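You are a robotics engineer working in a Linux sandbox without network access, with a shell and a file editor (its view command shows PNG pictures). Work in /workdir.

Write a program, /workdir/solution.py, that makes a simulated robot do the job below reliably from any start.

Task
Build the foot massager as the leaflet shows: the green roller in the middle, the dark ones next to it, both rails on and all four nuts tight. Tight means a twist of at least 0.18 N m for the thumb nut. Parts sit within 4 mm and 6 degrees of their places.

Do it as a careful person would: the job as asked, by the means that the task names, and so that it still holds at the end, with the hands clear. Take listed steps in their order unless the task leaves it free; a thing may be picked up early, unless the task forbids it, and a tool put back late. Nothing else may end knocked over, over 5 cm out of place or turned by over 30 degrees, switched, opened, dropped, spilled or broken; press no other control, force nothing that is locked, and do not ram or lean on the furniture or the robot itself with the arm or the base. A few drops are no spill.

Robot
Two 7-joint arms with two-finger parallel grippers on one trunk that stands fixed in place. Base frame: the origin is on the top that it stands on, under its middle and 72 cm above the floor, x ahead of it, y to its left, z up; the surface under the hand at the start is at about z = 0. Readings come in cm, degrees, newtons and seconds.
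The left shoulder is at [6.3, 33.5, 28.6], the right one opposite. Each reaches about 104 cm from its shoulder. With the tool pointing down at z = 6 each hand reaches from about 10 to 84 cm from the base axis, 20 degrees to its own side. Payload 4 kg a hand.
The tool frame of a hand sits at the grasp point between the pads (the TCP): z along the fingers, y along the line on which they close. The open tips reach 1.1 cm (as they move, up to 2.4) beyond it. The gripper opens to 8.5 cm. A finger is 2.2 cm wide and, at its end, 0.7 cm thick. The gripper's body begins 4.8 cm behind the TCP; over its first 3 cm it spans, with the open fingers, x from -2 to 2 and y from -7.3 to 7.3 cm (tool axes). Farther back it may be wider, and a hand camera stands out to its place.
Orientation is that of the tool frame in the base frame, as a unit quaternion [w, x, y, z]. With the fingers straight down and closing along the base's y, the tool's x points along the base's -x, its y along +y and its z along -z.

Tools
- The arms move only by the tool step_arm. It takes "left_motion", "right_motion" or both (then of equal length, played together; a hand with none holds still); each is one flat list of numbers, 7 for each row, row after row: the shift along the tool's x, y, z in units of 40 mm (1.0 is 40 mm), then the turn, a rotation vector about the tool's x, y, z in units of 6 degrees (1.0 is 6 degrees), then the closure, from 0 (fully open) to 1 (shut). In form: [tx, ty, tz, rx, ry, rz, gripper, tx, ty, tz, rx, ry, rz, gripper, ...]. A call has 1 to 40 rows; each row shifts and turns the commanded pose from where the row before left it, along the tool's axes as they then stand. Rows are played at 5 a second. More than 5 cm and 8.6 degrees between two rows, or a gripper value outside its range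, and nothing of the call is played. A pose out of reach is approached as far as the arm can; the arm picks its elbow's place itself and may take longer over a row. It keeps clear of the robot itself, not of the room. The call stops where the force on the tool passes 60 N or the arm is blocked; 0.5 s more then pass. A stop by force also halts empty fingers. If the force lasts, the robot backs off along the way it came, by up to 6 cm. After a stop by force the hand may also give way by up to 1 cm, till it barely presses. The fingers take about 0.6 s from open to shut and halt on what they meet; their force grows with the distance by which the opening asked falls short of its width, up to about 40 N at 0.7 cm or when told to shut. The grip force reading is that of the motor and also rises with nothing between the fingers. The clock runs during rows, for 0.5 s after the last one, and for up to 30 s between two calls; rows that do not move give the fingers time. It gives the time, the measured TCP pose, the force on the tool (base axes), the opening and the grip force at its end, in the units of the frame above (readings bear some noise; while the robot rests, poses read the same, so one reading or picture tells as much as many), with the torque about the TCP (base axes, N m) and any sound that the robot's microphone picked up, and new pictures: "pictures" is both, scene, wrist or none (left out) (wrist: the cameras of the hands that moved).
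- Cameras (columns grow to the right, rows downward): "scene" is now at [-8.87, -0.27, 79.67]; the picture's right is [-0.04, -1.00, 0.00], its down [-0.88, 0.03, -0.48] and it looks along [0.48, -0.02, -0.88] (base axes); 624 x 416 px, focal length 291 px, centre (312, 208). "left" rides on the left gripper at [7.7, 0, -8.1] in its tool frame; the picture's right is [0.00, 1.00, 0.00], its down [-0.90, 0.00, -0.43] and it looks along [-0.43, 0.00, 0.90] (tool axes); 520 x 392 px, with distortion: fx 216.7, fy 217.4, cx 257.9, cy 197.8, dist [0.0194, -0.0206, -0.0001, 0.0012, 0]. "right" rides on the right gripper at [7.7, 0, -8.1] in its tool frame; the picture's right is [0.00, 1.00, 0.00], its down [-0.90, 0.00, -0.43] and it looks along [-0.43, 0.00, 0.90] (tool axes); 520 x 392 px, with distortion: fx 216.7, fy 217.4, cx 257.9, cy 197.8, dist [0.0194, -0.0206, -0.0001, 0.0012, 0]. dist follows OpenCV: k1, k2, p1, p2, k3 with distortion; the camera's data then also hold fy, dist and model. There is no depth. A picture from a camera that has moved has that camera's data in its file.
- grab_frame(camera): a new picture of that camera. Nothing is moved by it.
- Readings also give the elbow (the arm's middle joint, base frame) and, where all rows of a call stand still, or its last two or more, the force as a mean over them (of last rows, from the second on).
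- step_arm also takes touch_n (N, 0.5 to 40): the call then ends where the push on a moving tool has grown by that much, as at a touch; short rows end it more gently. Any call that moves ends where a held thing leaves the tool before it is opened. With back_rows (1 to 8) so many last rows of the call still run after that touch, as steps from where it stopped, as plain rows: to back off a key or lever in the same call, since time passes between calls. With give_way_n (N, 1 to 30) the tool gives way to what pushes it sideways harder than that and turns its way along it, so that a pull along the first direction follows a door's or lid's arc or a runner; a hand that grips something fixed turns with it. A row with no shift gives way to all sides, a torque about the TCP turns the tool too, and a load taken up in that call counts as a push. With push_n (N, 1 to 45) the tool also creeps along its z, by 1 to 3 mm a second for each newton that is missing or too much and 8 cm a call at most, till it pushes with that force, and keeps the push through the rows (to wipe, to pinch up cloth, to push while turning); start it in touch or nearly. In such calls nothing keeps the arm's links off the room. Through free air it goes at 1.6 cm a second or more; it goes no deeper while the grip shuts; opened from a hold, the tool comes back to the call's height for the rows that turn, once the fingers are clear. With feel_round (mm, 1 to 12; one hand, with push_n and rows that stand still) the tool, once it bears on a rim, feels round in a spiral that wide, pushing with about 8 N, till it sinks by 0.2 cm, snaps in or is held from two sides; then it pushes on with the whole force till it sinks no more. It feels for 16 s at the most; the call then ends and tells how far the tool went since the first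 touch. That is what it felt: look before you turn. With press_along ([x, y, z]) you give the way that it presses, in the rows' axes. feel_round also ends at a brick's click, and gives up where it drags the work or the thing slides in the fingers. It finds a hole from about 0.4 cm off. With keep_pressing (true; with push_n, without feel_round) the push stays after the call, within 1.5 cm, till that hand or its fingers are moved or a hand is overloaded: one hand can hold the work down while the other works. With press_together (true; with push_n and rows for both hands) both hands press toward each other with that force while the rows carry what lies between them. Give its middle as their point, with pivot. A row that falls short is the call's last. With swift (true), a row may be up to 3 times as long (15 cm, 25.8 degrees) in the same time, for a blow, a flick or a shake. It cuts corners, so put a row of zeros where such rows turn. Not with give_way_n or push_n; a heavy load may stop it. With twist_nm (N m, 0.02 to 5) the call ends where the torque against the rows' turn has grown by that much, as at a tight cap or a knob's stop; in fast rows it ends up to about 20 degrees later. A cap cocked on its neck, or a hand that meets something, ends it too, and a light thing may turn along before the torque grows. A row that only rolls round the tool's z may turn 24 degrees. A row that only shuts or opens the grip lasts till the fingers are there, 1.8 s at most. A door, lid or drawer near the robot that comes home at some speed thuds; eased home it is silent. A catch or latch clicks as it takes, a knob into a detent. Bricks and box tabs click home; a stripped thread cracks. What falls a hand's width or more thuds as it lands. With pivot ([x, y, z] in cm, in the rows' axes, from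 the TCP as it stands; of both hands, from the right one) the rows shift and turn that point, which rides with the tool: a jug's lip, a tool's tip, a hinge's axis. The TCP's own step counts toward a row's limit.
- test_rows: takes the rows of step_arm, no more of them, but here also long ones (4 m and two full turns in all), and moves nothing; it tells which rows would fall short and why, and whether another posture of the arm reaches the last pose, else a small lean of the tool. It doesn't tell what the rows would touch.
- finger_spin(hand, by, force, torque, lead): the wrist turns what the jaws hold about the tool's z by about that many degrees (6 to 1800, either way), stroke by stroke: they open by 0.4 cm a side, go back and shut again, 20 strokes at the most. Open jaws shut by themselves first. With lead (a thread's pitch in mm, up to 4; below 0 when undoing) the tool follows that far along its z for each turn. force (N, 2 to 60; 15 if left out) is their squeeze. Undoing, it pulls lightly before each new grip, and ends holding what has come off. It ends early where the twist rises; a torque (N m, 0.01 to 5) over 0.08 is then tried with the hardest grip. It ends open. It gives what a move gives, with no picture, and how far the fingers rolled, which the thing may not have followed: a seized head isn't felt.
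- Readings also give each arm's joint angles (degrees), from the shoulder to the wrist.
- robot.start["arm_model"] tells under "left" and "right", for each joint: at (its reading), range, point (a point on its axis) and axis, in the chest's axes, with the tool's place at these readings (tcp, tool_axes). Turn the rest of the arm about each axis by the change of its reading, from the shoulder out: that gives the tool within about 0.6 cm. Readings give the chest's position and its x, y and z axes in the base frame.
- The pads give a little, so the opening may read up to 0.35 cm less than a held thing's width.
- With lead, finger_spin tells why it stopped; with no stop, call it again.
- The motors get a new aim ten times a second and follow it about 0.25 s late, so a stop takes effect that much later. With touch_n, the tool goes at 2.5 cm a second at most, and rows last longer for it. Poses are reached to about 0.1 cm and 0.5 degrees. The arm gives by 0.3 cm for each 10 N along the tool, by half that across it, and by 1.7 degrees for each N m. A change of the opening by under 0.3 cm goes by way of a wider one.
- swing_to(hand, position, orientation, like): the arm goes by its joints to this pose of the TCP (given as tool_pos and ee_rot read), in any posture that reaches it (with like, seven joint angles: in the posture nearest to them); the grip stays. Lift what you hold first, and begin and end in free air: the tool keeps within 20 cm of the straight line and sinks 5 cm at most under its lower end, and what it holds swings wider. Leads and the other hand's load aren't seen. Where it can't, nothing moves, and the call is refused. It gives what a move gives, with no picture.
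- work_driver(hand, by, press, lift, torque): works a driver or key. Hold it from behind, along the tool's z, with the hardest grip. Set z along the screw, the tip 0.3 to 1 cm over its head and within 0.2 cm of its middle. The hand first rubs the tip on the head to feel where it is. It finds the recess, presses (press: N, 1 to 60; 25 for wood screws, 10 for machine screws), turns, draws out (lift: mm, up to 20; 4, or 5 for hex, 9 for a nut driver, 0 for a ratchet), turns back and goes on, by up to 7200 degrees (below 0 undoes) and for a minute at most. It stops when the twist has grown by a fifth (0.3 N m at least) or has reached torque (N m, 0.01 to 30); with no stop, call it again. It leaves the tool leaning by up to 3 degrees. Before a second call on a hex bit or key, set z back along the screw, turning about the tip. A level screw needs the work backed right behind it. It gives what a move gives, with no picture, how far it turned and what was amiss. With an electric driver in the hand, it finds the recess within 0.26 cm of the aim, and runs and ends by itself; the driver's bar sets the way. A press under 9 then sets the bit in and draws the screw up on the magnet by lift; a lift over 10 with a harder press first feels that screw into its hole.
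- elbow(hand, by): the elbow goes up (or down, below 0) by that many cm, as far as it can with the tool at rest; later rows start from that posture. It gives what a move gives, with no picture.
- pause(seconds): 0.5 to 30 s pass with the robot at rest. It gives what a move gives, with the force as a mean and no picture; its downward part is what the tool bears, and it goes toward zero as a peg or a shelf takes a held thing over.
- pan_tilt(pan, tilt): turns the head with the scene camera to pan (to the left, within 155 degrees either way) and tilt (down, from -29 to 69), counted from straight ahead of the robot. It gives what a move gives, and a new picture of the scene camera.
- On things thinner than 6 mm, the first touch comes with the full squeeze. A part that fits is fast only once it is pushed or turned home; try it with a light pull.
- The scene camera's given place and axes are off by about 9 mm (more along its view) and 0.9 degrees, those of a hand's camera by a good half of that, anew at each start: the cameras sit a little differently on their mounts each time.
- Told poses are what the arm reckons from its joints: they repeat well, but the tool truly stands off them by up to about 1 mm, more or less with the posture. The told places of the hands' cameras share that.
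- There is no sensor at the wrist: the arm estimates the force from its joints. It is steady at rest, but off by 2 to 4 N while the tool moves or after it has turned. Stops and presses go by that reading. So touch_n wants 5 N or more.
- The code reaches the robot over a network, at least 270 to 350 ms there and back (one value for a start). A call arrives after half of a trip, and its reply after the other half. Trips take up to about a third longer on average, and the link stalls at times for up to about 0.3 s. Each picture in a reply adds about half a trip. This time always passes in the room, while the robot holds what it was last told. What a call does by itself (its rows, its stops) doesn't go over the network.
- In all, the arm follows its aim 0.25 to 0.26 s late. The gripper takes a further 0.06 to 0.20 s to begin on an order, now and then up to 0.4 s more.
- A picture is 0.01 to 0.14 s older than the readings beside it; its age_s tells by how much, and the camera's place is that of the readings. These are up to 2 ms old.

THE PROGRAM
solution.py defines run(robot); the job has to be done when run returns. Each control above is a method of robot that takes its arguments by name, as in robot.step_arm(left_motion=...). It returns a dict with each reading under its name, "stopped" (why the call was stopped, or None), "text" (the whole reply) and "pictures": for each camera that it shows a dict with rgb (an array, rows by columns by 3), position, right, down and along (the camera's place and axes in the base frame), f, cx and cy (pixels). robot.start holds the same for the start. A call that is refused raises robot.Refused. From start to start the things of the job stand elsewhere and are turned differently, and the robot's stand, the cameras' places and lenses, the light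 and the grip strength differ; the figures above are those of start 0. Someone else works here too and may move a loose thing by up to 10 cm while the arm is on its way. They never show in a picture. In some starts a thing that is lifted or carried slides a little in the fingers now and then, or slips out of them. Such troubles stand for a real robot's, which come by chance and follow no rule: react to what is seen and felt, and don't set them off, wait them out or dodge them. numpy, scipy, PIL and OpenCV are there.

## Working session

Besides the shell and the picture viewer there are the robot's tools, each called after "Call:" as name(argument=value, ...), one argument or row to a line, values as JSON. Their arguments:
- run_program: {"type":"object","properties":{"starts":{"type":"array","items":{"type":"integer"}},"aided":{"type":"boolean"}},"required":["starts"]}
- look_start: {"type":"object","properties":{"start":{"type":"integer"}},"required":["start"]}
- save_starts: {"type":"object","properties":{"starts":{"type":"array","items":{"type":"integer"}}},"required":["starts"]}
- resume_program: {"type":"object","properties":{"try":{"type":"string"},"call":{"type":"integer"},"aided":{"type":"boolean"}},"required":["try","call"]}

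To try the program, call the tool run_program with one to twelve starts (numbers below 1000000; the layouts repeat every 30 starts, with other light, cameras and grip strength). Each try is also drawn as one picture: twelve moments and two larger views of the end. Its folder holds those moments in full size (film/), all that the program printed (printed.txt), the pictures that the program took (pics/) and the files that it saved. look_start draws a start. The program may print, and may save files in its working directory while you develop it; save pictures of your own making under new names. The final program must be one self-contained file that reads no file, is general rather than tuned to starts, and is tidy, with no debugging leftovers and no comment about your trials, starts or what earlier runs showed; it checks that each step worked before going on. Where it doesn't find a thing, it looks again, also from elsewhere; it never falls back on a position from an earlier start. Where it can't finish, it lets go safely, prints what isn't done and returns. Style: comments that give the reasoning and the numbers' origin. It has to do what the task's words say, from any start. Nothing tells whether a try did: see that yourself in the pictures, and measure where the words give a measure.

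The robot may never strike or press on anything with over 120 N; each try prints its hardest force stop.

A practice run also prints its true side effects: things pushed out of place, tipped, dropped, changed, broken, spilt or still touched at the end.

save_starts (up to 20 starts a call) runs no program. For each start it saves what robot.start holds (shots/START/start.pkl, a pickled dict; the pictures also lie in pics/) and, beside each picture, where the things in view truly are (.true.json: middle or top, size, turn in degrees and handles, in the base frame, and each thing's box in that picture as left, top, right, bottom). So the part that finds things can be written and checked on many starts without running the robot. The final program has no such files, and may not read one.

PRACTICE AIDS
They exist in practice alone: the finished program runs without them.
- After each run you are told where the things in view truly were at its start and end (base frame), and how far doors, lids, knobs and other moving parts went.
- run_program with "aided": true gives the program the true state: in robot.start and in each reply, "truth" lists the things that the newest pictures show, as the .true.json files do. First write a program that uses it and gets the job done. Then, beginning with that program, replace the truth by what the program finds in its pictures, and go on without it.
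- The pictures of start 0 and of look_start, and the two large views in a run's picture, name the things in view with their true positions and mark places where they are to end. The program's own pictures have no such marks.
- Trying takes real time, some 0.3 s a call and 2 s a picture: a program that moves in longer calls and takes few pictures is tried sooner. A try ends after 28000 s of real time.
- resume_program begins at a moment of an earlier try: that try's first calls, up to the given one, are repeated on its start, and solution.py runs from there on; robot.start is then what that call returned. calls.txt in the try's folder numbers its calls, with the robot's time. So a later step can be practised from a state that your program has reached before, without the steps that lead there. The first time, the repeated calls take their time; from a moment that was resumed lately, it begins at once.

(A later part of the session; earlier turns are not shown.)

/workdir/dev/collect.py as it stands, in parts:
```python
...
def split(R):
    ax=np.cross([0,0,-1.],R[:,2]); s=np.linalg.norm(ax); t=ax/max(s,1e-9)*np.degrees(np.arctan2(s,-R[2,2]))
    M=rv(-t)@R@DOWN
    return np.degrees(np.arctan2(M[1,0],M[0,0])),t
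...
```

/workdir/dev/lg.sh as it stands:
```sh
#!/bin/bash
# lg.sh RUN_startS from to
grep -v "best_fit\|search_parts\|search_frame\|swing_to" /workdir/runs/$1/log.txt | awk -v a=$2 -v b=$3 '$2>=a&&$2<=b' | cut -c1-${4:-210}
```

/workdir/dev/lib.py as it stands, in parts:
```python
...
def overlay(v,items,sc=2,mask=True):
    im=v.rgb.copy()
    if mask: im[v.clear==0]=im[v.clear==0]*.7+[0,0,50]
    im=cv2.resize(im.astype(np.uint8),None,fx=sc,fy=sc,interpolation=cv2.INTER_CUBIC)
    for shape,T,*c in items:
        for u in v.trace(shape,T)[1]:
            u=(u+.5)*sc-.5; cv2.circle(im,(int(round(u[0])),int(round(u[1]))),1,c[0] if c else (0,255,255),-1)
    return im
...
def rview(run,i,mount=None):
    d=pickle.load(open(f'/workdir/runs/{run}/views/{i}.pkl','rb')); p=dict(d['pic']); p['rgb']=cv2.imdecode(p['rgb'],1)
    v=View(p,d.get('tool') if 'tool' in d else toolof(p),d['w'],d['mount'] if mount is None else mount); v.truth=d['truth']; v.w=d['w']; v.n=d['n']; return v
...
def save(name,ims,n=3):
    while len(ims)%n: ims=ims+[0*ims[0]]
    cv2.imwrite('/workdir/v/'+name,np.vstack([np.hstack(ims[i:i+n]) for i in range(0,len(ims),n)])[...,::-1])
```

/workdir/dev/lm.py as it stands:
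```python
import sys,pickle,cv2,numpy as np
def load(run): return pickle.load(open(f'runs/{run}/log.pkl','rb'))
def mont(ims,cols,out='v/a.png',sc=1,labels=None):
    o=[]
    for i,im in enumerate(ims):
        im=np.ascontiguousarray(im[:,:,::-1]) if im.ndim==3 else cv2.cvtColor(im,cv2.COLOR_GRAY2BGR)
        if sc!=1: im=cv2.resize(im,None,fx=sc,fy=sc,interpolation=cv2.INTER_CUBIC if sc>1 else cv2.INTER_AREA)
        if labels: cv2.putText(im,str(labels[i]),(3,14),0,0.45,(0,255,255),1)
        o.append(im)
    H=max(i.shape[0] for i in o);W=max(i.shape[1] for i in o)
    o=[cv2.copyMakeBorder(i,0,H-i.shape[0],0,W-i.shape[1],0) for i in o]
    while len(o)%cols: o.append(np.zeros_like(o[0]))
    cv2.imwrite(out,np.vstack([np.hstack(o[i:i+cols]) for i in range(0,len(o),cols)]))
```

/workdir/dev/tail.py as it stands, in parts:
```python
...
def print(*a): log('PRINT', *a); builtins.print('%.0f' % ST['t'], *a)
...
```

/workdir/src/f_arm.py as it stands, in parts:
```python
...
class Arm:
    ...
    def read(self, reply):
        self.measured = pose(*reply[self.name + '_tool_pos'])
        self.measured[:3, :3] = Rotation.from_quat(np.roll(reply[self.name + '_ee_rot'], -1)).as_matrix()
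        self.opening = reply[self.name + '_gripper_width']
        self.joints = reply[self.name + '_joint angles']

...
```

```bash
cd /workdir && dev/lg.sh 019_start45 300 445; grep -A12 "^== 15" layouts.txt | grep rail
```

```text
 123  300.4    set_fingers [ left 4.60] -> None 4.6
 126  306.4    fit_frame [ [v40] [0.25 0.25 0.06 0.15 0.15 0.60]] -> [<33.30 4.81 0.02 h-85.6 s0.1> 0.80] TRUE [33.2, 4.8, 3.5] y-85.0 t0
 128  310.0    feel [ left] -> 0.00 <34.17 -6.36 5.46 f4.4 l0> at <34.17 -6.38 5.46 f4.2 l0>
 129  312.0    set_fingers [ left 0] -> None 3.45
 131  314.5    set_fingers [ left 4.60] -> None 4.68
 132  316.2   plan [ rail [-1] [left right]] -> [1.38 right <44.68 -33.82 4.53 f0.7 l10> <2.80 0.00 2.13 f0.0 l0> 3.60] 
 135  325.1   fit_loose [rail [v41 v42]] -> <41.96 -34.32 1.93 h0.8 s5.2> TRUE [42.0, -34.3, 2.0] y-179.0 t39
 135  325.1   plan [ rail [-1] [right]] -> [2.86 right <44.68 -34.11 4.16 f0.7 l5> <2.80 0.00 2.13 f0.0 l0> 3.60] 
 137  330.2   feel [ right] -> 0.00 <44.68 -34.11 4.16 f0.7 l5> at <44.68 -34.06 4.16 f0.7 l5>
 138  331.8   set_fingers [ right 0] -> None 0.92
 138  331.8  PRINT Trying again: the fingers did not close on the rail.
 138  331.8  > clear_up [] real 317 cpu 37
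 139  333.6   set_fingers [ right 3] -> None 2.96
 140  335.5  > mount_rail [ -1] real 319 cpu 37
 140  335.5   > survey [ rail] real 319 cpu 37
 141  338.2   plan [ rail [-1] [left right]] -> [4.23 right <39.13 -33.87 3.58 f0.3 l6> <-2.80 0.00 2.13 f0.0 l0> 3.60] 
 143  349.6   fit_loose [rail [v45 v46]] -> <42.43 -34.40 -0.56 h0.3 s51.5> TRUE [42.0, -34.3, 2.0] y-179.0 t90
 143  349.6   plan [ rail [-1] [right]] -> [84.24 right <45.25 -35.99 1.38 f0.3 l39> <2.80 0.00 2.53 f0.0 l0> 2.90] 
 144  361.8   fit_loose [rail [v45 v46 v47]] -> None TRUE [42.0, -34.3, 2.0] y-179.0 t90
 144  361.8  PRINT Trying again: the rail is not where it seemed to be.
 144  361.8  > clear_up [] real 355 cpu 55
 145  365.1   set_fingers [ right 3.89] -> None 3.87
 146  367.1  > mount_rail [ -1] real 357 cpu 55
 146  367.1   > survey [ rail] real 357 cpu 55
 149  385.4   plan [ rail [-1] [left right]] -> [5.25 left <39.12 -33.88 3.60 f-179.5 l6> <2.80 0.00 2.13 f0.0 l0> 3.60] 
 149  385.4   plan [ rail [-1] [left right]] -> [2.19 left <37.43 73.74 3.85 f-0.5 l29> <2.80 0.00 2.13 f0.0 l0> 3.60] 
 151  394.9   fit_loose [rail [v54 v55]] -> None TRUE [40.7, 5.4, 5.3] y-85.0 t0
 151  394.9  PRINT Trying again: the rail is not where it seemed to be.
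 151  394.9  > clear_up [] real 404 cpu 68
 152  397.4   set_fingers [ left 4.60] -> None 4.6
 153  399.3  > straighten [ left] real 406 cpu 68
 155  407.4  > straighten [ right] real 411 cpu 68
 157  415.8  > mount_rail [ -1] real 416 cpu 68
 157  415.8   > survey [ rail] real 416 cpu 68
 160  432.7   plan [ rail [-1] [left right]] -> [6.26 right <44.03 -33.92 3.95 f1.4 l6> <2.80 0.00 2.33 f0.0 l0> 3.60] 
 160  432.7   plan [ rail [-1] [left right]] -> [3.69 left <37.51 73.77 3.76 f-0.3 l29> <2.80 0.00 2.13 f0.0 l0> 3.60] 
 160  432.7   plan [ rail [-1] [left right]] -> [4.71 left <10.80 73.83 3.77 f2.7 l30> <3.10 0.00 2.11 f0.0 l8> 3.60] 
 162  443.7   fit_loose [rail [v62 v63]] -> None TRUE [40.7, 5.4, 5.3] y-85.0 t0
 162  443.7  PRINT Trying again: the rail is not where it seemed to be.
 162  443.7  > clear_up [] real 453 cpu 82
    cover rail     [31.0, 46.5, 2.2] [27.0, 2.0, 0.9] 0.0 0 [1.7, 2.6]
    cover rail     [42.0, -34.3, 2.0] [27.0, 2.0, 0.9] -179.0 39 [0.5, 3.4]
```

```bash
cd /workdir && cat > /tmp/t1.py <<'E'
exec(open('/workdir/dev/lib.py').read())
ims=[]
for i in (41,42,45,46,47):
    v=rview('019_start45',i); ims.append(overlay(v,[],1.3,False))
    print(i,[t for t in v.truth if 'rail' in t['name']])
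save('a.png',ims,2)
E
python /tmp/t1.py | cut -c1-600
```

```text
41 [{'name': 'cover rail', 'centre': [40.7, 5.4, 5.3], 'size': [27.0, 2.0, 0.9], 'yaw': -85.0, 'tilt': 0, 'foot_top_z': [4.8, 5.7]}, {'name': 'cover rail', 'centre': [42.0, -34.3, 2.0], 'size': [27.0, 2.0, 0.9], 'yaw': -179.0, 'tilt': 39, 'foot_top_z': [0.5, 3.4]}]
42 [{'name': 'cover rail', 'centre': [40.7, 5.4, 5.3], 'size': [27.0, 2.0, 0.9], 'yaw': -85.0, 'tilt': 0, 'foot_top_z': [4.8, 5.7]}, {'name': 'cover rail', 'centre': [42.0, -34.3, 2.0], 'size': [27.0, 2.0, 0.9], 'yaw': -179.0, 'tilt': 39, 'foot_top_z': [0.5, 3.4]}]
45 [{'name': 'cover rail', 'centre': [40.7, 5.4, 5.3], 'size': [27.0, 2.0, 0.9], 'yaw': -85.0, 'tilt': 0, 'foot_top_z': [4.8, 5.7]}, {'name': 'cover rail', 'centre': [42.0, -34.3, 2.0], 'size': [27.0, 2.0, 0.9], 'yaw': -179.0, 'tilt': 90, 'foot_top_z': [0.5, 3.5]}]
46 [{'name': 'cover rail', 'centre': [40.7, 5.4, 5.3], 'size': [27.0, 2.0, 0.9], 'yaw': -85.0, 'tilt': 0, 'foot_top_z': [4.8, 5.7]}, {'name': 'cover rail', 'centre': [42.0, -34.3, 2.0], 'size': [27.0, 2.0, 0.9], 'yaw': -179.0, 'tilt': 90, 'foot_top_z': [0.5, 3.5]}]
47 [{'name': 'cover rail', 'centre': [40.7, 5.4, 5.3], 'size': [27.0, 2.0, 0.9], 'yaw': -85.0, 'tilt': 0, 'foot_top_z': [4.8, 5.7]}, {'name': 'cover rail', 'centre': [42.0, -34.3, 2.0], 'size': [27.0, 2.0, 0.9], 'yaw': -179.0, 'tilt': 90, 'foot_top_z': [0.5, 3.5]}]
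```

View /workdir/v/a.png

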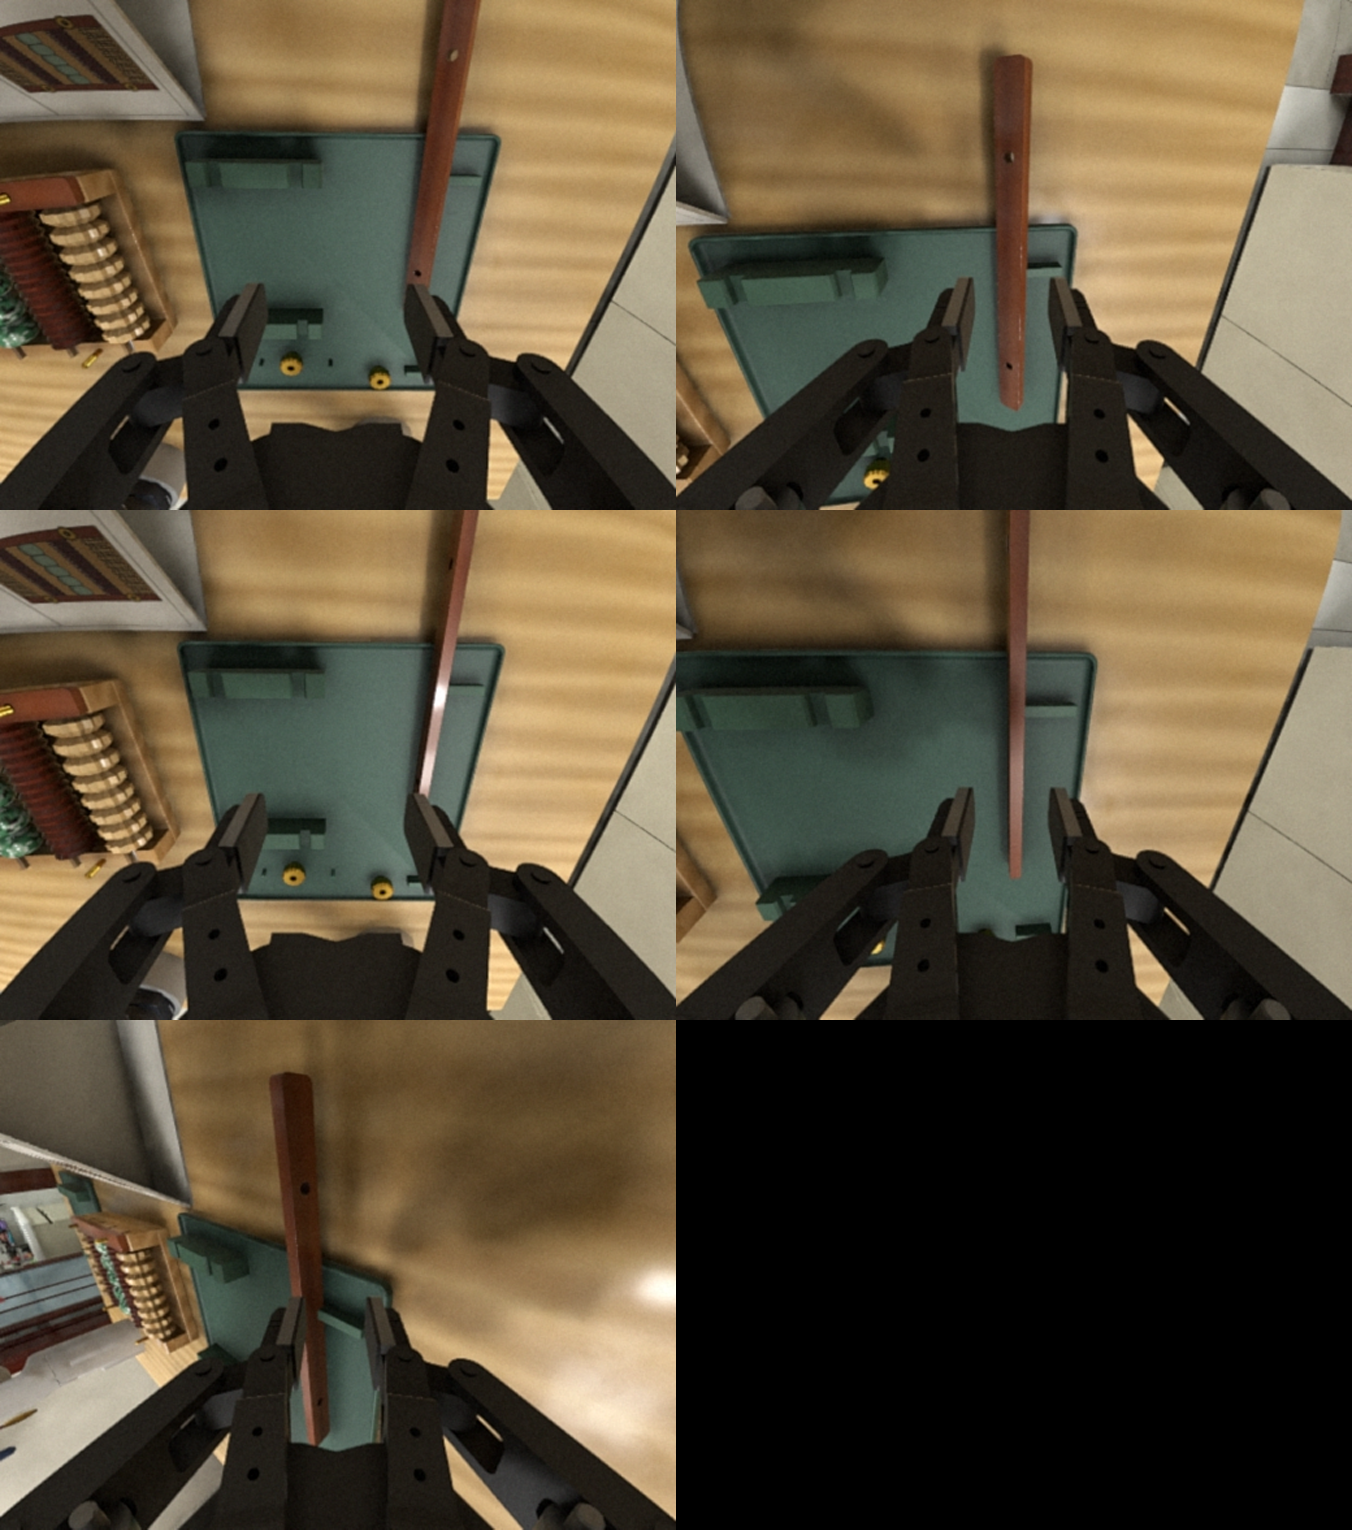

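```bash
cd /workdir && grep -n "PRINT" runs/019_start57/log.txt | head -3;  grep -n "PRINT" runs/019_start38/log.txt | head -3; grep -n "PRINT" runs/019_start49/log.txt | head -20; grep -A12 "^== 27" layouts.txt | grep "rail\|frame"; grep -A12 "^== 8" layouts.txt | grep "rail\|frame"
```

```text
142: 148  401.5  PRINT Trying again: the fingers met something on their way to the rail.
154: 155  432.8  PRINT Trying again: the fingers met something on their way to the rail.
166: 162  461.2  PRINT Trying again: the fingers met something on their way to the rail.
89:  86  269.9  PRINT Trying again: the fingers did not close on the rail.
279: 264 1358.0  PRINT The foot massager is built.
132: 142  373.1  PRINT Trying again: the rail slipped out of the fingers.
144: 149  402.1  PRINT Trying again: the rail is not where it seemed to be.
160: 160  447.1  PRINT Trying again: the right arm stopped: out of reach.
175: 168  487.6  PRINT Trying again: the left arm stopped: out of reach.
190: 177  531.4  PRINT Trying again: the right arm stopped: out of reach.
206: 186  581.8  PRINT Trying again: the rail is not where it seemed to be.
232: 202  650.4  PRINT Trying again: the fingers did not close on the rail.
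248: 212  695.6  PRINT Trying again: the left arm stopped: out of reach.
263: 221  740.4  PRINT Trying again: the right arm stopped: out of reach.
278: 229  784.9  PRINT Trying again: the left arm stopped: out of reach.
280: 230  789.1  PRINT Not done: put on a rail; see that the rail lies flat; put on and tighten a nut; put on and tighten a nut; put on and tighten a nut; put on and tighten a nut.
    massager frame [27.1, 8.1, 3.5] [27.0, 16.6, 6.9] -91.0 0 [0.0, 6.9]
    cover rail     [33.0, 56.5, 0.5] [27.0, 2.0, 0.9] -179.0 0 [0.0, 0.9]
    cover rail     [38.7, -34.3, 1.6] [27.0, 2.0, 0.9] -3.0 0 [1.1, 2.0]
    massager frame [33.5, -5.0, 3.5] [27.0, 16.6, 6.9] -90.0 0 [0.0, 6.9]
    cover rail     [36.0, 36.5, 2.2] [27.0, 2.0, 0.9] 0.0 0 [1.7, 2.6]
    cover rail     [36.7, -51.9, 1.4] [27.0, 2.0, 0.9] 157.0 4 [0.0, 2.7]
```

```bash
cd /workdir && dev/lg.sh 019_start57 290 433; echo; dev/lg.sh 019_start38 250 300; echo;  dev/lg.sh 019_start49 345 448
```

```text
 100  292.6   feel [ right 0.30] -> 0.00 <34.51 5.27 8.57 f89.3 l3> at <34.57 5.29 8.50 f89.3 l3>
 101  293.7   see_load [ right v45] -> None in tool [ 2.83  0.02  1.95 -0.13  3.19  0.11] TRUE [34.5, 8.0, 6.4] y89.0 t1
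 101  293.7   height_over [ right] -> 1.19 
 102  296.1   feel [ right 0.30] -> 0.27 <34.60 5.28 7.10 f89.3 l3> at <34.55 5.31 7.37 f89.3 l3>
 103  297.4   set_fingers [ right 2.90] -> None 2.88
 104  299.0  > check_rail [ 1] real 320 cpu 54
 106  303.9    fit check_rail [v46 v47] [-0.1   0.04  0.02  0.75  0.02  0.03] 0.81 TRUE [34.5, 8.0, 5.3] y89.0 t0
 106  303.9  > mount_rail [ -1] real 325 cpu 54
 106  303.9   > shove_rollers [ -1] real 325 cpu 54
 108  310.8    fit_frame [ [v48] [0.25 0.25 0.06 0.15 0.15 0.60]] -> [<27.20 8.17 0.05 h-90.7 s0.1> 0.86] TRUE [27.1, 8.1, 3.5] y-91.0 t0
 110  314.2    feel [ right] -> 0.00 <27.33 19.36 5.48 f179.3 l0> at <27.31 19.39 5.47 f179.3 l0>
 111  316.2    set_fingers [ right 0] -> None 3.39
 113  318.6    set_fingers [ right 4.60] -> None 4.61
 115  322.5    fit_frame [ [v49] [0.25 0.25 0.06 0.15 0.15 0.60]] -> [<27.20 8.18 0.03 h-90.7 s0.2> 0.83] TRUE [27.1, 8.1, 3.5] y-91.0 t0
 117  326.0    feel [ right] -> 0.00 <27.27 13.78 5.47 f179.3 l0> at <27.33 13.82 5.49 f179.4 l0>
 118  327.4    set_fingers [ right 0] -> None 3.46
 120  330.4    set_fingers [ right 4.60] -> None 4.61
 122  334.3    fit_frame [ [v50] [0.25 0.25 0.06 0.15 0.15 0.60]] -> [<27.19 8.16 0.02 h-90.7 s0.2> 0.87] TRUE [27.1, 8.1, 3.5] y-91.0 t0
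 124  338.0    feel [ right] -> 0.00 <27.19 8.16 5.45 f179.3 l0> at <27.17 8.22 5.46 f179.2 l0>
 125  339.7    set_fingers [ right 0] -> None 3.39
 127  342.4    set_fingers [ right 4.60] -> None 4.64
 129  346.3    fit_frame [ [v51] [0.25 0.25 0.06 0.15 0.15 0.60]] -> [<27.17 8.18 0.05 h-90.7 s0.1> 0.86] TRUE [27.1, 8.1, 3.5] y-91.0 t0
 131  350.0    feel [ right] -> 0.00 <27.10 2.58 5.49 f179.3 l0> at <27.13 2.62 5.45 f179.2 l0>
 132  351.9    set_fingers [ right 0] -> None 3.39
 134  354.4    set_fingers [ right 4.60] -> None 4.61
 136  358.3    fit_frame [ [v52] [0.25 0.25 0.06 0.15 0.15 0.60]] -> [<27.17 8.20 0.06 h-90.8 s0.2> 0.83] TRUE [27.1, 8.1, 3.5] y-91.0 t0
 138  361.8    feel [ right] -> 0.00 <27.02 -3.00 5.49 f179.2 l0> at <27.03 -3.02 5.48 f179.3 l0>
 139  363.2    set_fingers [ right 0] -> None 3.46
 141  365.7    set_fingers [ right 4.60] -> None 4.61
 142  367.3   plan [ rail [-1] [left right]] -> [11.94 left <35.70 57.00 3.18 f0.5 l12> <2.80 0.00 2.53 f0.0 l0> 3.60] 
 145  384.0   fit_loose [rail [v53 v54]] -> <32.98 56.48 0.49 h1.4 s1.8> TRUE [33.1, 56.5, 0.5] y-179.0 t0
 145  384.0   plan [ rail [-1] [left]] -> [12.26 left <35.79 56.48 2.61 f1.4 l2> <2.80 0.00 2.13 f0.0 l0> 3.60] 
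 146  391.6   fit_loose [rail [v53 v54 v55]] -> <33.00 56.50 0.45 h1.4 s0.3> TRUE [33.1, 56.5, 0.5] y-179.0 t0
 146  391.6   plan [ rail [-1] [left]] -> [12.47 left <35.80 56.55 2.58 f1.4 l0> <2.80 0.00 2.13 f0.0 l0> 3.60] 
 148  401.5   feel [ left] -> 0.83 <35.80 56.55 2.58 f1.4 l0> at <35.77 56.57 3.41 f1.4 l0>
 148  401.5  PRINT Trying again: the fingers met something on their way to the rail.
 148  401.5  > clear_up [] real 422 cpu 73
 149  402.9   set_fingers [ left 4.58] -> None 4.61
 150  404.8  > mount_rail [ -1] real 425 cpu 73
 150  404.8   > survey [ rail] real 425 cpu 73
 151  407.6   plan [ rail [-1] [left right]] -> [12.45 left <35.65 56.56 2.57 f1.0 l1> <2.80 0.00 2.13 f0.0 l0> 3.60] 
 153  422.9   fit_loose [rail [v58 v59]] -> <33.02 56.52 0.40 h1.4 s1.1> TRUE [33.1, 56.5, 0.5] y-179.0 t0
 153  422.9   plan [ rail [-1] [left]] -> [15.39 left <35.82 56.55 2.53 f1.4 l1> <2.80 0.00 2.13 f0.0 l0> 3.60] 
 155  432.8   feel [ left] -> 0.89 <35.82 56.55 2.53 f1.4 l1> at <35.79 56.49 3.41 f1.5 l1>
 155  432.8  PRINT Trying again: the fingers met something on their way to the rail.
 155  432.8  > clear_up [] real 464 cpu 90

  78  251.7   set_fingers [ left 4.60] -> None 4.61
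  80  254.4    fit mount_roller [v30] [-0.08  0.04  0.02  0.   -0.62 -0.2 ] 0.68 TRUE [33.4, 6.2, 4.0] y-90.0 t0
  80  254.4  > mount_rail [ 1] real 285 cpu 73
  80  254.4   plan [ rail [1] [left right]] -> [1.54 left <38.82 36.36 3.95 f0.2 l12> <2.80 0.00 2.13 f0.0 l0> 3.60] 
  80  254.4   plan [ rail [1] [left right]] -> [1.06 right <39.19 -52.80 3.28 f-22.6 l3> <2.80 0.00 2.13 f0.0 l0> 3.60] 
  83  263.0   fit_loose [rail [v31 v32]] -> <36.59 -51.81 1.33 h156.8 s4.3> TRUE [36.7, -51.9, 1.4] y157.0 t4
  83  263.0   plan [ rail [1] [right]] -> [2.60 right <39.32 -52.92 3.26 f-23.2 l4> <2.80 0.00 2.13 f0.0 l0> 3.60] 
  85  268.4   feel [ right] -> 0.00 <39.32 -52.92 3.26 f-23.2 l4> at <39.28 -52.97 3.21 f-23.2 l4>
  86  269.9   set_fingers [ right 0] -> None 0.0
  86  269.9  PRINT Trying again: the fingers did not close on the rail.
  86  269.9  > clear_up [] real 296 cpu 75
  87  271.4   set_fingers [ right 3] -> None 3.0
  88  273.2  > mount_rail [ 1] real 298 cpu 75
  88  273.2   > survey [ rail] real 298 cpu 75
  89  276.1   plan [ rail [1] [left right]] -> [1.40 left <38.80 36.41 4.01 f0.1 l9> <2.80 0.00 2.13 f0.0 l0> 3.60] 
  89  276.1   plan [ rail [1] [left right]] -> [2.65 right <37.91 -57.51 2.83 f-9.3 l2> <2.80 0.00 2.13 f0.0 l0> 3.60] 
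  91  287.2   fit_loose [rail [v35 v36]] -> <35.96 36.55 2.17 h0.0 s1.6> TRUE [36.0, 36.5, 2.2] y0.0 t0
  91  287.2   plan [ rail [1] [left]] -> [2.62 left <38.76 36.49 4.30 f0.0 l2> <2.80 0.00 2.13 f0.0 l0> 3.60] 
  93  292.7   feel [ left] -> 0.00 <38.76 36.49 4.30 f0.0 l2> at <38.78 36.44 4.28 f0.3 l1>
  94  294.2   set_fingers [ left 0] -> None 2.0

 136  348.5   fit_loose [rail [v43 v44]] -> <41.16 -46.68 0.46 h177.8 s1.2> TRUE [41.2, -46.8, 0.5] y178.0 t0
 136  348.5   plan [ rail [-1] [right]] -> [8.92 right <44.10 -47.32 2.73 f-1.7 l14> <2.96 0.00 2.33 f0.0 l4> 2.90] 
 137  355.0   fit_loose [rail [v43 v44 v45]] -> <41.18 -46.67 0.46 h177.8 s1.6> TRUE [41.2, -46.8, 0.5] y178.0 t0
 137  355.0   plan [ rail [-1] [right]] -> [8.94 right <44.11 -47.33 2.73 f-1.7 l14> <2.96 0.00 2.33 f0.0 l4> 2.90] 
 139  364.1   feel [ right] -> 0.00 <44.11 -47.33 2.73 f-1.7 l14> at <44.03 -47.38 2.81 f-1.5 l14>
 140  365.4   set_fingers [ right 0] -> None 2.09
 142  373.1   CALL step_arm {'pictures': 'wrist'} stopped in row 24 (right hand): the held thing left the tool; the commanded pose is now the measured one {'stopped in row 24 (right hand)': 'the held thing left
 142  373.1  PRINT Trying again: the rail slipped out of the fingers.
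 142  373.1  > clear_up [] real 380 cpu 57
 143  374.8   set_fingers [ right 3] -> None 3.0
 144  376.8  > mount_rail [ -1] real 382 cpu 57
 144  376.8   > survey [ rail] real 382 cpu 57
 147  393.6   plan [ rail [-1] [left right]] -> [2.31 left <42.49 69.02 3.84 f-0.5 l29> <2.80 0.00 2.13 f0.0 l0> 3.60] 
 149  402.1   fit_loose [rail [v53 v54]] -> None TRUE [25.8, 1.3, 6.7] y-109.0 t102
 149  402.1  PRINT Trying again: the rail is not where it seemed to be.
 149  402.1  > clear_up [] real 413 cpu 67
 150  404.5   set_fingers [ left 4.60] -> None 4.61
 151  406.4  > straighten [ left] real 416 cpu 67
 153  414.7  > mount_rail [ -1] real 421 cpu 67
 153  414.7   > survey [ rail] real 421 cpu 67
 157  437.0   plan [ rail [-1] [left right]] -> [3.79 left <42.57 69.28 3.75 f-0.4 l28> <2.80 0.00 2.13 f0.0 l0> 3.60] 
 157  437.0   plan [ rail [-1] [left right]] -> [3.72 right <25.38 4.08 9.02 f72.4 l35> <2.80 0.00 2.13 f0.0 l0> 3.60] 
 160  447.1   CALL step_arm {'pictures': 'wrist'} None {'right hand out of reach, approached as far as the arm can': 'row 1 (row 1: joint 1 at its end (1 is at the shoulder); short by 3.1 cm and 7.0 degrees)'} 
 160  447.1  PRINT Trying again: the right arm stopped: out of reach.
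 160  447.1  > clear_up [] real 458 cpu 77
 160  447.1  > straighten [ right] real 458 cpu 77
```

```bash
cd /workdir && cat > /tmp/t1.py <<'E'
exec(open('/workdir/dev/lib.py').read())
ims=[]
for r,i in (('019_start57',53),('019_start57',55),('019_start49',45),('019_start49',46),('019_start49',53),('019_start49',54)):
    v=rview(r,i); ims.append(overlay(v,[],1.3,False))
save('a.png',ims,2)
E
python /tmp/t1.py | cut -c1-600; grep "search_parts" runs/019_start57/log.txt | head -1 | sed 's/.*trays/trays/'
```

```text
trays [<31.00 -21.25 0.00 h0.0 s0.0> <31.00 41.75 0.00 h0.0 s0.0>] leaflet <47.00 13.00 0.00 h0.0 s0.0>
```

View /workdir/v/a.png

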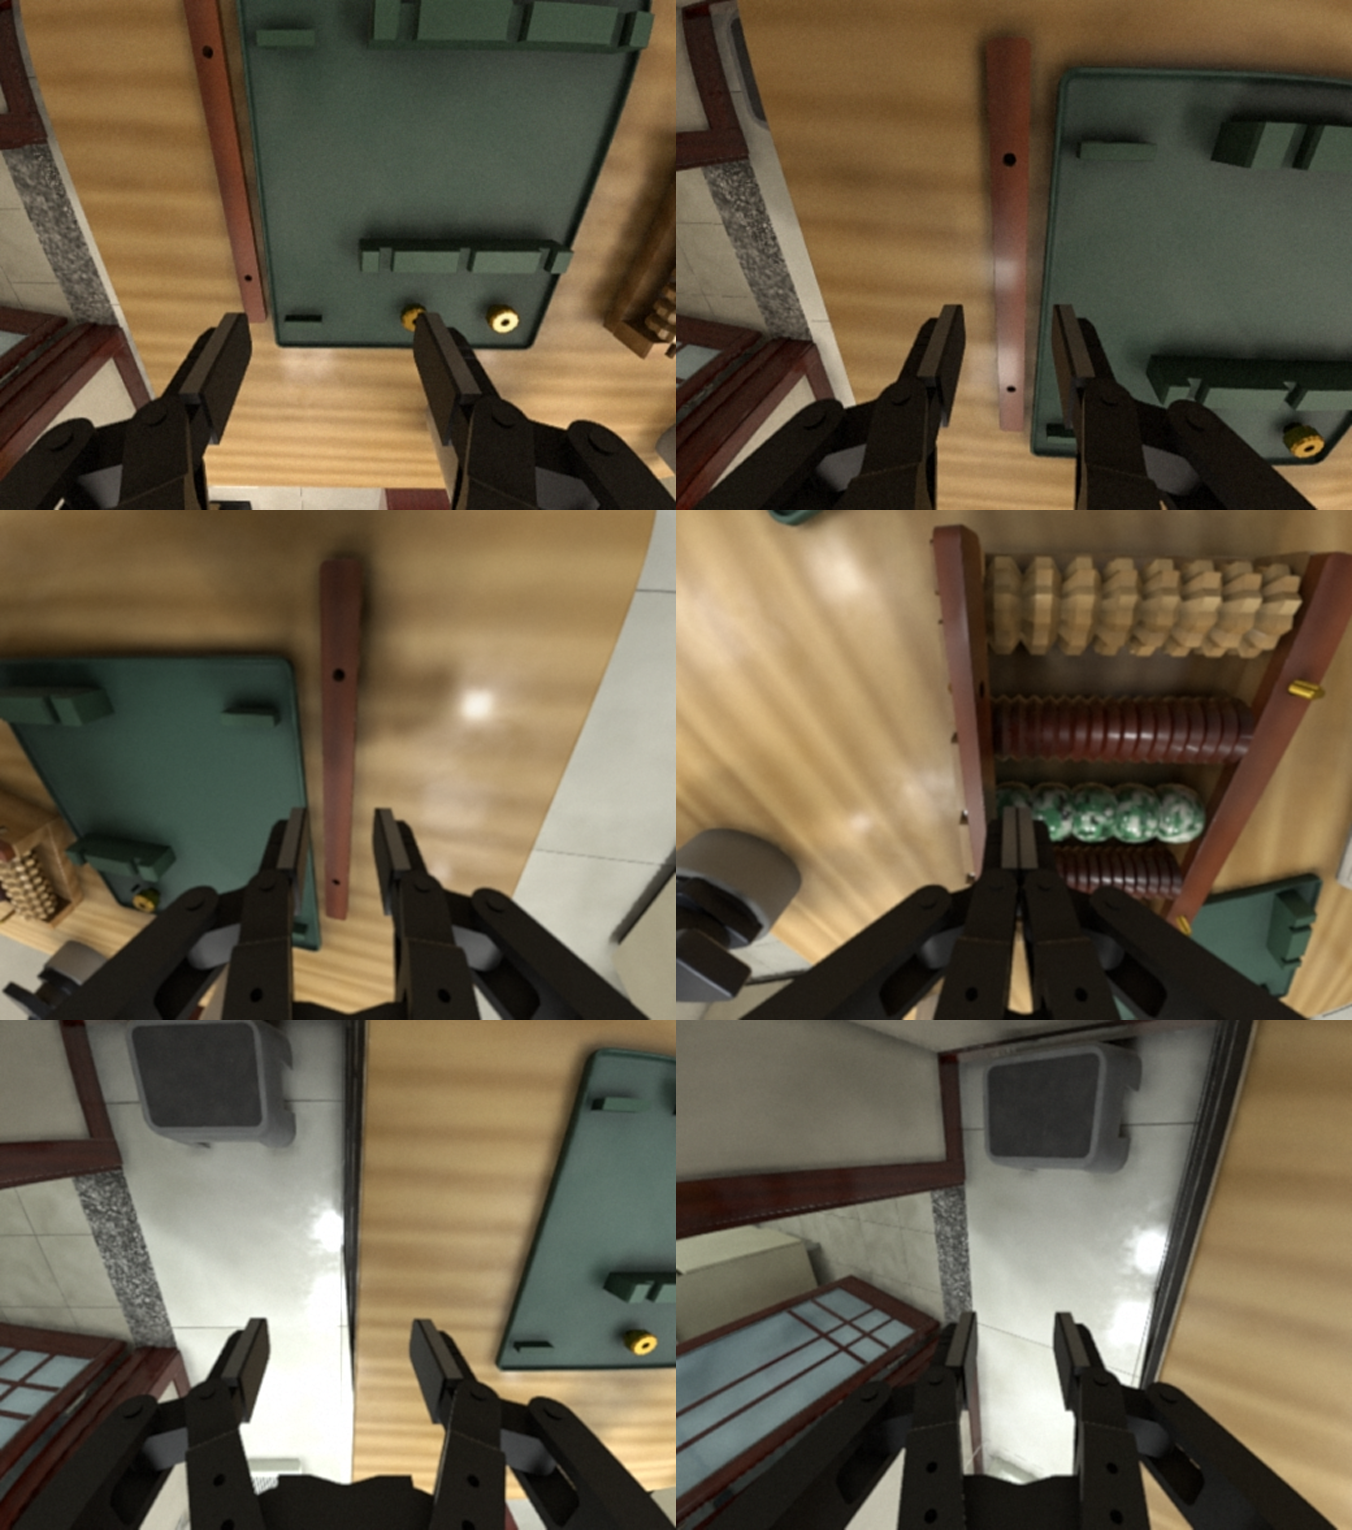

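```bash
cd /workdir && python - <<'E'
import re
cur=None
for l in open('layouts.txt'):
    if l.startswith('=='): cur=l.split()[1]; print(); print(cur,end=': ')
    elif 'rail' in l and '[1.7, 2.6]' not in l: print(l.split('rail')[1].replace('[27.0, 2.0, 0.9]','').strip(),end=' | ')
    elif 'frame' in l: print('F',re.findall(r'\[[^]]*\]',l)[0],l.split(']')[2].split()[0],end=' | ')
E
echo; grep -h "PRINT Trying" runs/01[5-9]_start*/log.txt | sed 's/.*PRINT//' | sort | uniq -c | sort -rn; grep -l "slipped" runs/*/log.txt; ls runs | wc -l
```

```text
0: F [36.3, 3.3, 3.5] -86.0 | [34.5, -40.5, 1.5]  -22.0 5 [0.0, 3.0] | 
1: F [28.1, -0.1, 3.5] -88.0 | [37.6, -44.0, 1.5]  -113.0 3 [0.5, 2.6] | 
2: F [28.5, -10.0, 3.5] -90.0 | 
3: F [27.1, -0.6, 3.5] -82.0 | [24.5, 43.3, 1.8]  173.0 24 [0.5, 3.2] | [29.4, -48.6, 1.1]  161.0 7 [0.0, 2.1] | 
4: F [32.5, -2.3, 3.5] -84.0 | [35.8, -42.6, 1.4]  -26.0 4 [0.5, 2.4] | 
5: F [32.1, 9.6, 3.5] -95.0 | [26.8, -36.1, 1.4]  89.0 4 [0.0, 2.9] | 
6: F [32.5, -12.3, 3.5] -85.0 | [37.0, -57.9, 1.0]  -167.0 8 [0.0, 2.1] | 
7: F [32.8, -0.2, 3.5] -89.0 | [31.7, -48.3, 1.1]  17.0 7 [0.0, 2.1] | 
8: F [33.5, -5.0, 3.5] -90.0 | [36.7, -51.9, 1.4]  157.0 4 [0.0, 2.7] | 
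9: F [28.5, 0.0, 3.5] -90.0 | [36.6, -35.3, 1.3]  179.0 2 [0.5, 2.1] | 
10: F [27.1, -1.6, 3.5] -103.0 | [28.7, -50.9, 1.1]  34.0 4 [0.0, 2.2] | 
11: F [28.4, -0.1, 3.5] -64.0 | [27.9, -49.3, 1.1]  -25.0 6 [0.0, 2.2] | 
12: F [31.4, -6.4, 3.5] -80.0 | [35.0, -52.0, 1.4]  66.0 4 [0.0, 2.7] | 
13: F [31.0, 4.9, 3.5] -97.0 | [35.1, -41.2, 1.5]  34.0 5 [0.0, 3.1] | 
14: F [36.9, 4.2, 3.5] -89.0 | [40.7, -40.1, 1.5]  83.0 4 [0.0, 3.0] | 
15: F [33.3, 4.9, 3.5] -86.0 | [42.0, -34.3, 2.0]  -179.0 39 [0.5, 3.4] | 
16: F [29.2, -0.5, 3.5] -96.0 | [40.5, -42.1, 2.0]  43.0 7 [0.3, 3.7] | 
17: F [28.5, 0.0, 3.5] -90.0 | [25.8, -46.4, 1.4]  -89.0 4 [0.0, 2.8] | 
18: F [32.1, -0.1, 3.5] -92.0 | [43.6, -42.1, 1.9]  -25.0 4 [0.5, 3.3] | 
19: F [31.8, -0.9, 3.5] -111.0 | [41.2, -46.8, 0.5]  178.0 0 [0.0, 0.9] | 
20: F [28.5, 0.0, 3.5] -90.0 | [39.6, -40.5, 2.0]  149.0 5 [0.5, 3.5] | 
21: F [28.5, 0.0, 3.5] -90.0 | [39.1, -44.7, 1.5]  126.0 5 [0.0, 3.1] | 
22: F [32.0, 3.4, 3.5] -81.0 | [41.8, -41.3, 0.5]  -179.0 0 [0.0, 0.9] | 
23: F [35.4, -6.4, 3.5] -82.0 | [37.5, -47.6, 1.4]  -153.0 4 [0.5, 2.4] | 
24: F [29.3, -1.6, 3.5] -85.0 | [40.4, -39.3, 1.8]  20.0 27 [0.6, 3.0] | 
25: F [27.1, -1.2, 3.5] -90.0 | 
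26: F [32.8, -0.2, 3.5] -88.0 | [32.3, 43.0, 1.7]  171.0 14 [0.5, 2.9] | [36.1, -37.8, 1.6]  -169.0 3 [0.5, 2.7] | 
27: F [27.1, 8.1, 3.5] -91.0 | [33.0, 56.5, 0.5]  -179.0 0 [0.0, 0.9] | [38.7, -34.3, 1.6]  -3.0 0 [1.1, 2.0] | 
28: F [28.5, 0.0, 3.5] -90.0 | [38.8, -38.0, 1.7]  -14.0 23 [0.5, 2.9] | 
29: F [30.8, 3.7, 3.5] -82.0 | [34.0, -42.0, 0.5]  180.0 0 [0.0, 0.9] | 
     19  Trying again: the left arm stopped: out of reach.
     12  Trying again: the rail is not where it seemed to be.
     10  Trying again: the right arm stopped: out of reach.
     10  Trying again: the nut is no longer where it was.
      8  Trying again: the nut does not go onto its stud.
      8  Trying again: the fingers met something on their way to the rail.
      3  Trying again: the fingers did not close on the rail.
      1  Trying again: the toothed roller does not go into its slot.
      1  Trying again: the rail slipped out of the fingers.
      1  Trying again: the rail cannot be put in place with this grip.
      1  Trying again: the nut slipped out of the fingers.
      1  Trying again: the fingers did not close on the nut.
runs/017_start11/log.txt
runs/019_start49/log.txt
46
```

```bash
cd /workdir && ls dev; cat dev/exp.py | head -30; awk '$1>=142 && $1<=180' runs/019_start49/joints.txt | sed 's/, \[[^]]*\])/)/g' | cut -c1-190; python - <<'E'
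import pickle
d=pickle.load(open('/workdir/shots/1/start.pkl','rb'))
for h in ('left','right'):
    print(h,[ (j['range']) for j in d['arm_model'][h]['joints']] if 'joints' in d['arm_model'][h] else d['arm_model'][h])
E
```

```text
base0.py
base1.py
cal.pkl
cal0.npy
cal0.py
cal00.pkl
collect.py
ed.py
exp.py
lg.sh
lib.py
lm.py
mont.py
quick.py
sum.sh
t1.py
t10.py
t11.py
t12.py
t13.py
t2.py
t3.py
t4.py
t5.py
t6.py
t7.py
t8.py
t9.py
tail.py
v0.py

def experiment(robot):
    job = Job(robot); rng = np.random.default_rng(1)
    job.look_from([hand_at(34, 45, 30), hand_at(34, -45, 30)])
    for pan in (75, -75):
        r = robot.pan_tilt(pan=pan, tilt=35); cv2.imwrite('pan%d.png' % pan, r['pictures']['scene']['rgb'][..., ::-1])
    for arm in job.arms:
        for i in range(5):
            g = hand_at(rng.uniform(25, 36), arm.side * rng.uniform(-5, 15), 13, rng.uniform(-10, 10))
            job.move(arm, raised(g, 2.2) @ pose(*rng.normal(size=2) * 3)); job.move(arm, raised(g, 2.2), look=True)
            out = []
            for k in range(4):
                job.move(arm, g, step=1); out.append(arm.measured[:3, 3] - g[:3, 3]); arm.T = arm.measured
            job.feel(arm, raised(g, -1), .3); out.append(arm.measured[:3, 3] - raised(g, -1)[:3, 3])
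            builtins.print(*out, six(inv(g) @ arm.measured)[3:])
        job.move(arm, hand_at(34, 45 * arm.side, 30))
142 step_arm ([28.35, 3.62, 10.91], [46.1, 34.5, -18.7, 101.6, 13.7, 50.2, -2.0], 0.0) stopped in row 24 (right hand): the held thing left the tool; the commanded pose is now the measured on
143 step_arm ([28.35, 3.6, 10.88], [46.1, 34.5, -18.7, 101.6, 13.7, 50.2, -2.0], 3.0) None
144 step_arm ([28.53, 3.87, 15.85], [45.1, 30.4, -20.0, 97.5, 11.8, 58.2, -0.3], 3.0) None
145 step_arm ([38.97, 29.09, 29.95], [36.2, 4.0, 32.0, 104.3, -2.1, 72.1, -3.4], 4.61) ([38.99, -30.99, 29.92], [7.6, 4.2, 4.8, 103.7, -0.5, 72.1, -2.6], 3.0) None
146 step_arm ([24.9, 16.09, 29.94], [52.3, -6.7, 9.2, 114.2, 1.4, 72.3, -43.3], 4.61) ([24.98, -17.94, 29.95], [22.0, -7.8, -13.7, 114.9, -1.9, 72.7, -34.9], 3.0) None
147 step_arm ([36.0, 44.11, 29.94], [91.1, -35.4, 74.6, 106.7, 34.2, 85.2, 26.9], 4.61) ([36.02, -46.05, 29.99], [2.4, 3.3, 27.9, 104.9, -1.6, 72.0, 75.8], 3.0) None
148 step_arm ([36.7, 62.1, 15.99], [90.6, -45.0, 107.4, 105.3, 47.1, 67.2, 1.1], 6.53) None
149 step_arm ([42.48, 65.88, 9.5], [120.5, -42.5, 135.7, 114.8, 80.9, 53.8, -37.5], 3.6) None
150 step_arm ([42.46, 65.9, 9.52], [120.5, -42.5, 135.7, 114.9, 80.9, 53.8, -37.5], 4.61) None
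151 step_arm ([42.42, 63.45, 13.92], [119.6, -36.9, 130.6, 114.9, 73.3, 57.2, -33.3], 4.61) None
152 step_arm ([34.43, 43.8, 28.01], [72.5, -9.0, 86.6, 112.1, 9.7, 68.4, -9.3], 4.61) None
153 swing_to ([41.02, 46.14, 27.97], [-16.9, 10.8, 4.5, 99.7, -0.8, 69.5, 1.6], 4.61) None
154 step_arm ([38.98, 29.11, 30.01], [-0.9, 4.6, -8.0, 103.2, 0.6, 72.0, -7.4], 4.61) ([39.0, -30.91, 29.96], [18.4, 4.1, 16.5, 103.9, -1.4, 72.4, -1.6], 3.0) None
155 step_arm ([25.0, 16.11, 30.05], [13.4, -6.3, -24.6, 113.0, -2.6, 72.7, -37.1], 4.61) ([25.02, -18.0, 29.98], [33.4, -7.9, -3.9, 115.1, -0.5, 72.7, -37.3], 3.0) None
156 step_arm ([36.09, 44.15, 30.04], [-6.3, 2.8, 15.2, 105.1, -0.9, 72.5, 71.6], 4.61) ([36.03, -45.95, 29.94], [86.0, -28.2, 81.4, 105.7, 28.5, 80.4, 38.7], 3.0) None
157 step_arm ([38.96, 14.93, 30.02], [43.9, 10.2, 18.6, 96.9, -3.4, 73.6, -24.3], 4.61) ([39.0, -16.94, 29.97], [151.4, -15.9, 114.2, 99.4, 15.2, 74.5, -40.6], 3.0) None
158 step_arm ([39.0, 29.07, 30.01], [30.0, 4.2, 25.5, 103.9, -2.0, 72.4, -3.6], 4.61) None
159 step_arm ([32.39, -4.22, 20.38], [175.2, -37.8, 102.1, 107.4, 39.8, 68.7, -14.3], 6.48) None
160 step_arm ([32.09, -3.97, 20.22], [175.4, -44.3, 94.1, 107.9, 47.2, 74.7, -23.2], 3.6) None
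161 step_arm ([34.37, -43.78, 28.0], [89.1, -37.8, 71.7, 111.9, 35.8, 83.2, -46.8], 3.6) None
162 swing_to ([41.07, -46.18, 27.99], [-16.9, 10.8, 4.6, 99.6, -0.8, 69.5, 1.9], 3.6) None
163 step_arm ([39.0, 29.05, 30.0], [30.0, 4.2, 25.5, 103.9, -2.0, 72.4, -4.2], 4.61) ([39.03, -30.92, 30.06], [-2.7, 4.7, -6.5, 103.0, 0.5, 72.6, -4.0], 3.6) None
164 step_arm ([24.94, 16.04, 30.07], [46.0, -6.3, 4.0, 113.7, 0.4, 72.7, -42.3], 4.61) ([25.05, -17.9, 30.04], [10.9, -8.2, -22.8, 114.5, -3.5, 72.8, -32.6], 3.6) None
165 step_arm ([36.14, 44.1, 29.95], [89.4, -31.8, 77.4, 106.4, 31.1, 82.7, 31.5], 4.61) ([36.0, -45.93, 30.01], [-7.6, 3.5, 17.3, 104.4, -1.3, 72.4, 75.0], 3.6) None
166 step_arm ([38.96, 14.97, 30.07], [155.5, -18.0, 113.8, 97.8, 17.2, 75.6, -45.0], 4.61) ([39.0, -16.86, 30.01], [45.0, 9.1, 22.8, 98.5, -3.8, 73.2, -21.4], 3.6) None
167 step_arm ([38.98, -30.95, 30.0], [30.9, 3.9, 29.9, 104.3, -2.1, 72.4, -0.5], 3.6) None
168 step_arm ([34.76, 3.12, 21.94], [175.5, -48.6, 90.9, 101.5, 49.3, 81.8, -0.2], 6.53) None
169 step_arm ([34.37, 43.87, 27.88], [87.7, -35.9, 73.0, 112.0, 34.4, 81.4, -43.9], 6.53) None
170 swing_to ([41.06, 46.16, 27.98], [-15.8, 10.8, 6.0, 99.7, -1.2, 69.6, 2.4], 6.53) None
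171 step_arm ([39.09, 29.0, 30.01], [0.6, 4.9, -6.5, 102.8, 0.5, 72.5, -7.4], 6.53) ([38.98, -30.93, 30.0], [31.0, 3.9, 29.8, 104.3, -2.0, 72.4, -0.5], 3.6) None
172 step_arm ([25.01, 16.1, 29.98], [15.1, -6.1, -23.3, 113.1, -2.3, 72.5, -37.5], 6.53) ([24.96, -17.98, 29.98], [46.4, -8.2, 7.0, 115.4, 1.1, 72.7, -39.7], 3.6) None
173 step_arm ([35.95, 44.2, 29.95], [-4.5, 2.5, 17.0, 105.6, -0.7, 72.1, 71.5], 6.53) ([36.09, -45.97, 29.99], [89.2, -35.3, 76.0, 105.6, 34.5, 85.2, 30.6], 3.6) None
174 step_arm ([39.01, 14.99, 29.99], [44.3, 10.2, 19.3, 97.0, -3.7, 73.4, -24.3], 6.53) ([38.97, -16.91, 30.03], [149.5, -17.0, 110.8, 99.5, 16.6, 75.0, -42.3], 3.6) None
175 step_arm ([38.99, 29.07, 30.02], [30.6, 4.2, 26.0, 103.9, -1.8, 72.4, -4.0], 6.53) None
176 step_arm ([31.99, -4.13, 19.08], [175.4, -46.6, 93.7, 108.9, 48.8, 74.7, -27.3], 6.48) None
177 step_arm ([32.01, -4.01, 19.11], [175.1, -46.5, 93.5, 109.1, 48.9, 74.2, -27.3], 3.6) None
178 step_arm ([34.51, -43.78, 28.1], [90.5, -38.7, 71.4, 111.5, 36.8, 84.5, -48.1], 3.6) None
179 swing_to ([41.07, -46.14, 28.0], [-17.6, 10.8, 3.7, 99.7, -0.7, 69.5, 1.8], 3.6) None
180 step_arm ([38.98, 29.1, 30.01], [30.6, 4.2, 26.0, 103.9, -1.8, 72.4, -4.0], 6.53) ([39.03, -30.91, 30.03], [-3.4, 4.4, -7.4, 103.3, 0.6, 72.2, -4.5], 3.6) None
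left {'at': [-35.59, 37.67, -66.43, 79.71, 34.27, 84.32, 150.58], 'range': [[-175.0, 175.0], [-126.0, 126.0], [-175.0, 175.0], [2.0, 145.0], [-175.0, 175.0], [-117.0, 117.0], [-175.0, 175.0]], 'point': [[6.0, 33.0, -12.83], [5.69, 33.44, 0.0], [15.77, 41.44, 16.66], [26.0, 48.44, 33.67], [43.84, 37.78, 31.96], [53.01, 32.59, 30.92], [53.0, 32.57, 14.17]], 'axis': [[0.0, 0.0, -1.0], [-0.5819, 0.8132, 0.0], [0.4969, 0.3556, 0.7916], [0.3574, 0.7474, -0.5601], [0.8668, -0.4887, -0.0989], [0.4911, 0.8711, 0.0002], [0.0001, 0.0002, -1.0]], 'slides': [False, False, False, False, False, False, False], 'tcp': [53.01, 32.58, -0.03], 'tool_axes': [[-1.0, -0.0002, -0.0001], [-0.0002, 1.0, 0.0002], [0.0001, 0.0002, -1.0]]}
right {'at': [21.11, 10.11, -19.29, 87.02, 3.35, 83.46, 139.48], 'range': [[-175.0, 175.0], [-126.0, 126.0], [-175.0, 175.0], [2.0, 145.0], [-175.0, 175.0], [-117.0, 117.0], [-175.0, 175.0]], 'point': [[6.0, -33.0, -12.83], [6.19, -33.5, 0.0], [9.87, -32.77, 20.71], [12.9, -30.95, 41.46], [28.24, -17.01, 39.12], [36.23, -10.17, 37.91], [36.21, -10.16, 21.16]], 'axis': [[0.0, 0.0, 1.0], [-0.3601, 0.9329, 0.0], [-0.1637, -0.0632, -0.9845], [-0.6433, 0.7634, 0.058], [-0.7554, -0.6452, 0.1142], [-0.6495, 0.7604, -0.0001], [0.0002, 0.0003, 1.0]], 'slides': [False, False, False, False, False, False, False], 'tcp': [36.21, -10.16, 6.96], 'tool_axes': [[-1.0, 0.0003, 0.0002], [0.0003, 1.0, -0.0003], [-0.0002, -0.0003, -1.0]]}
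```

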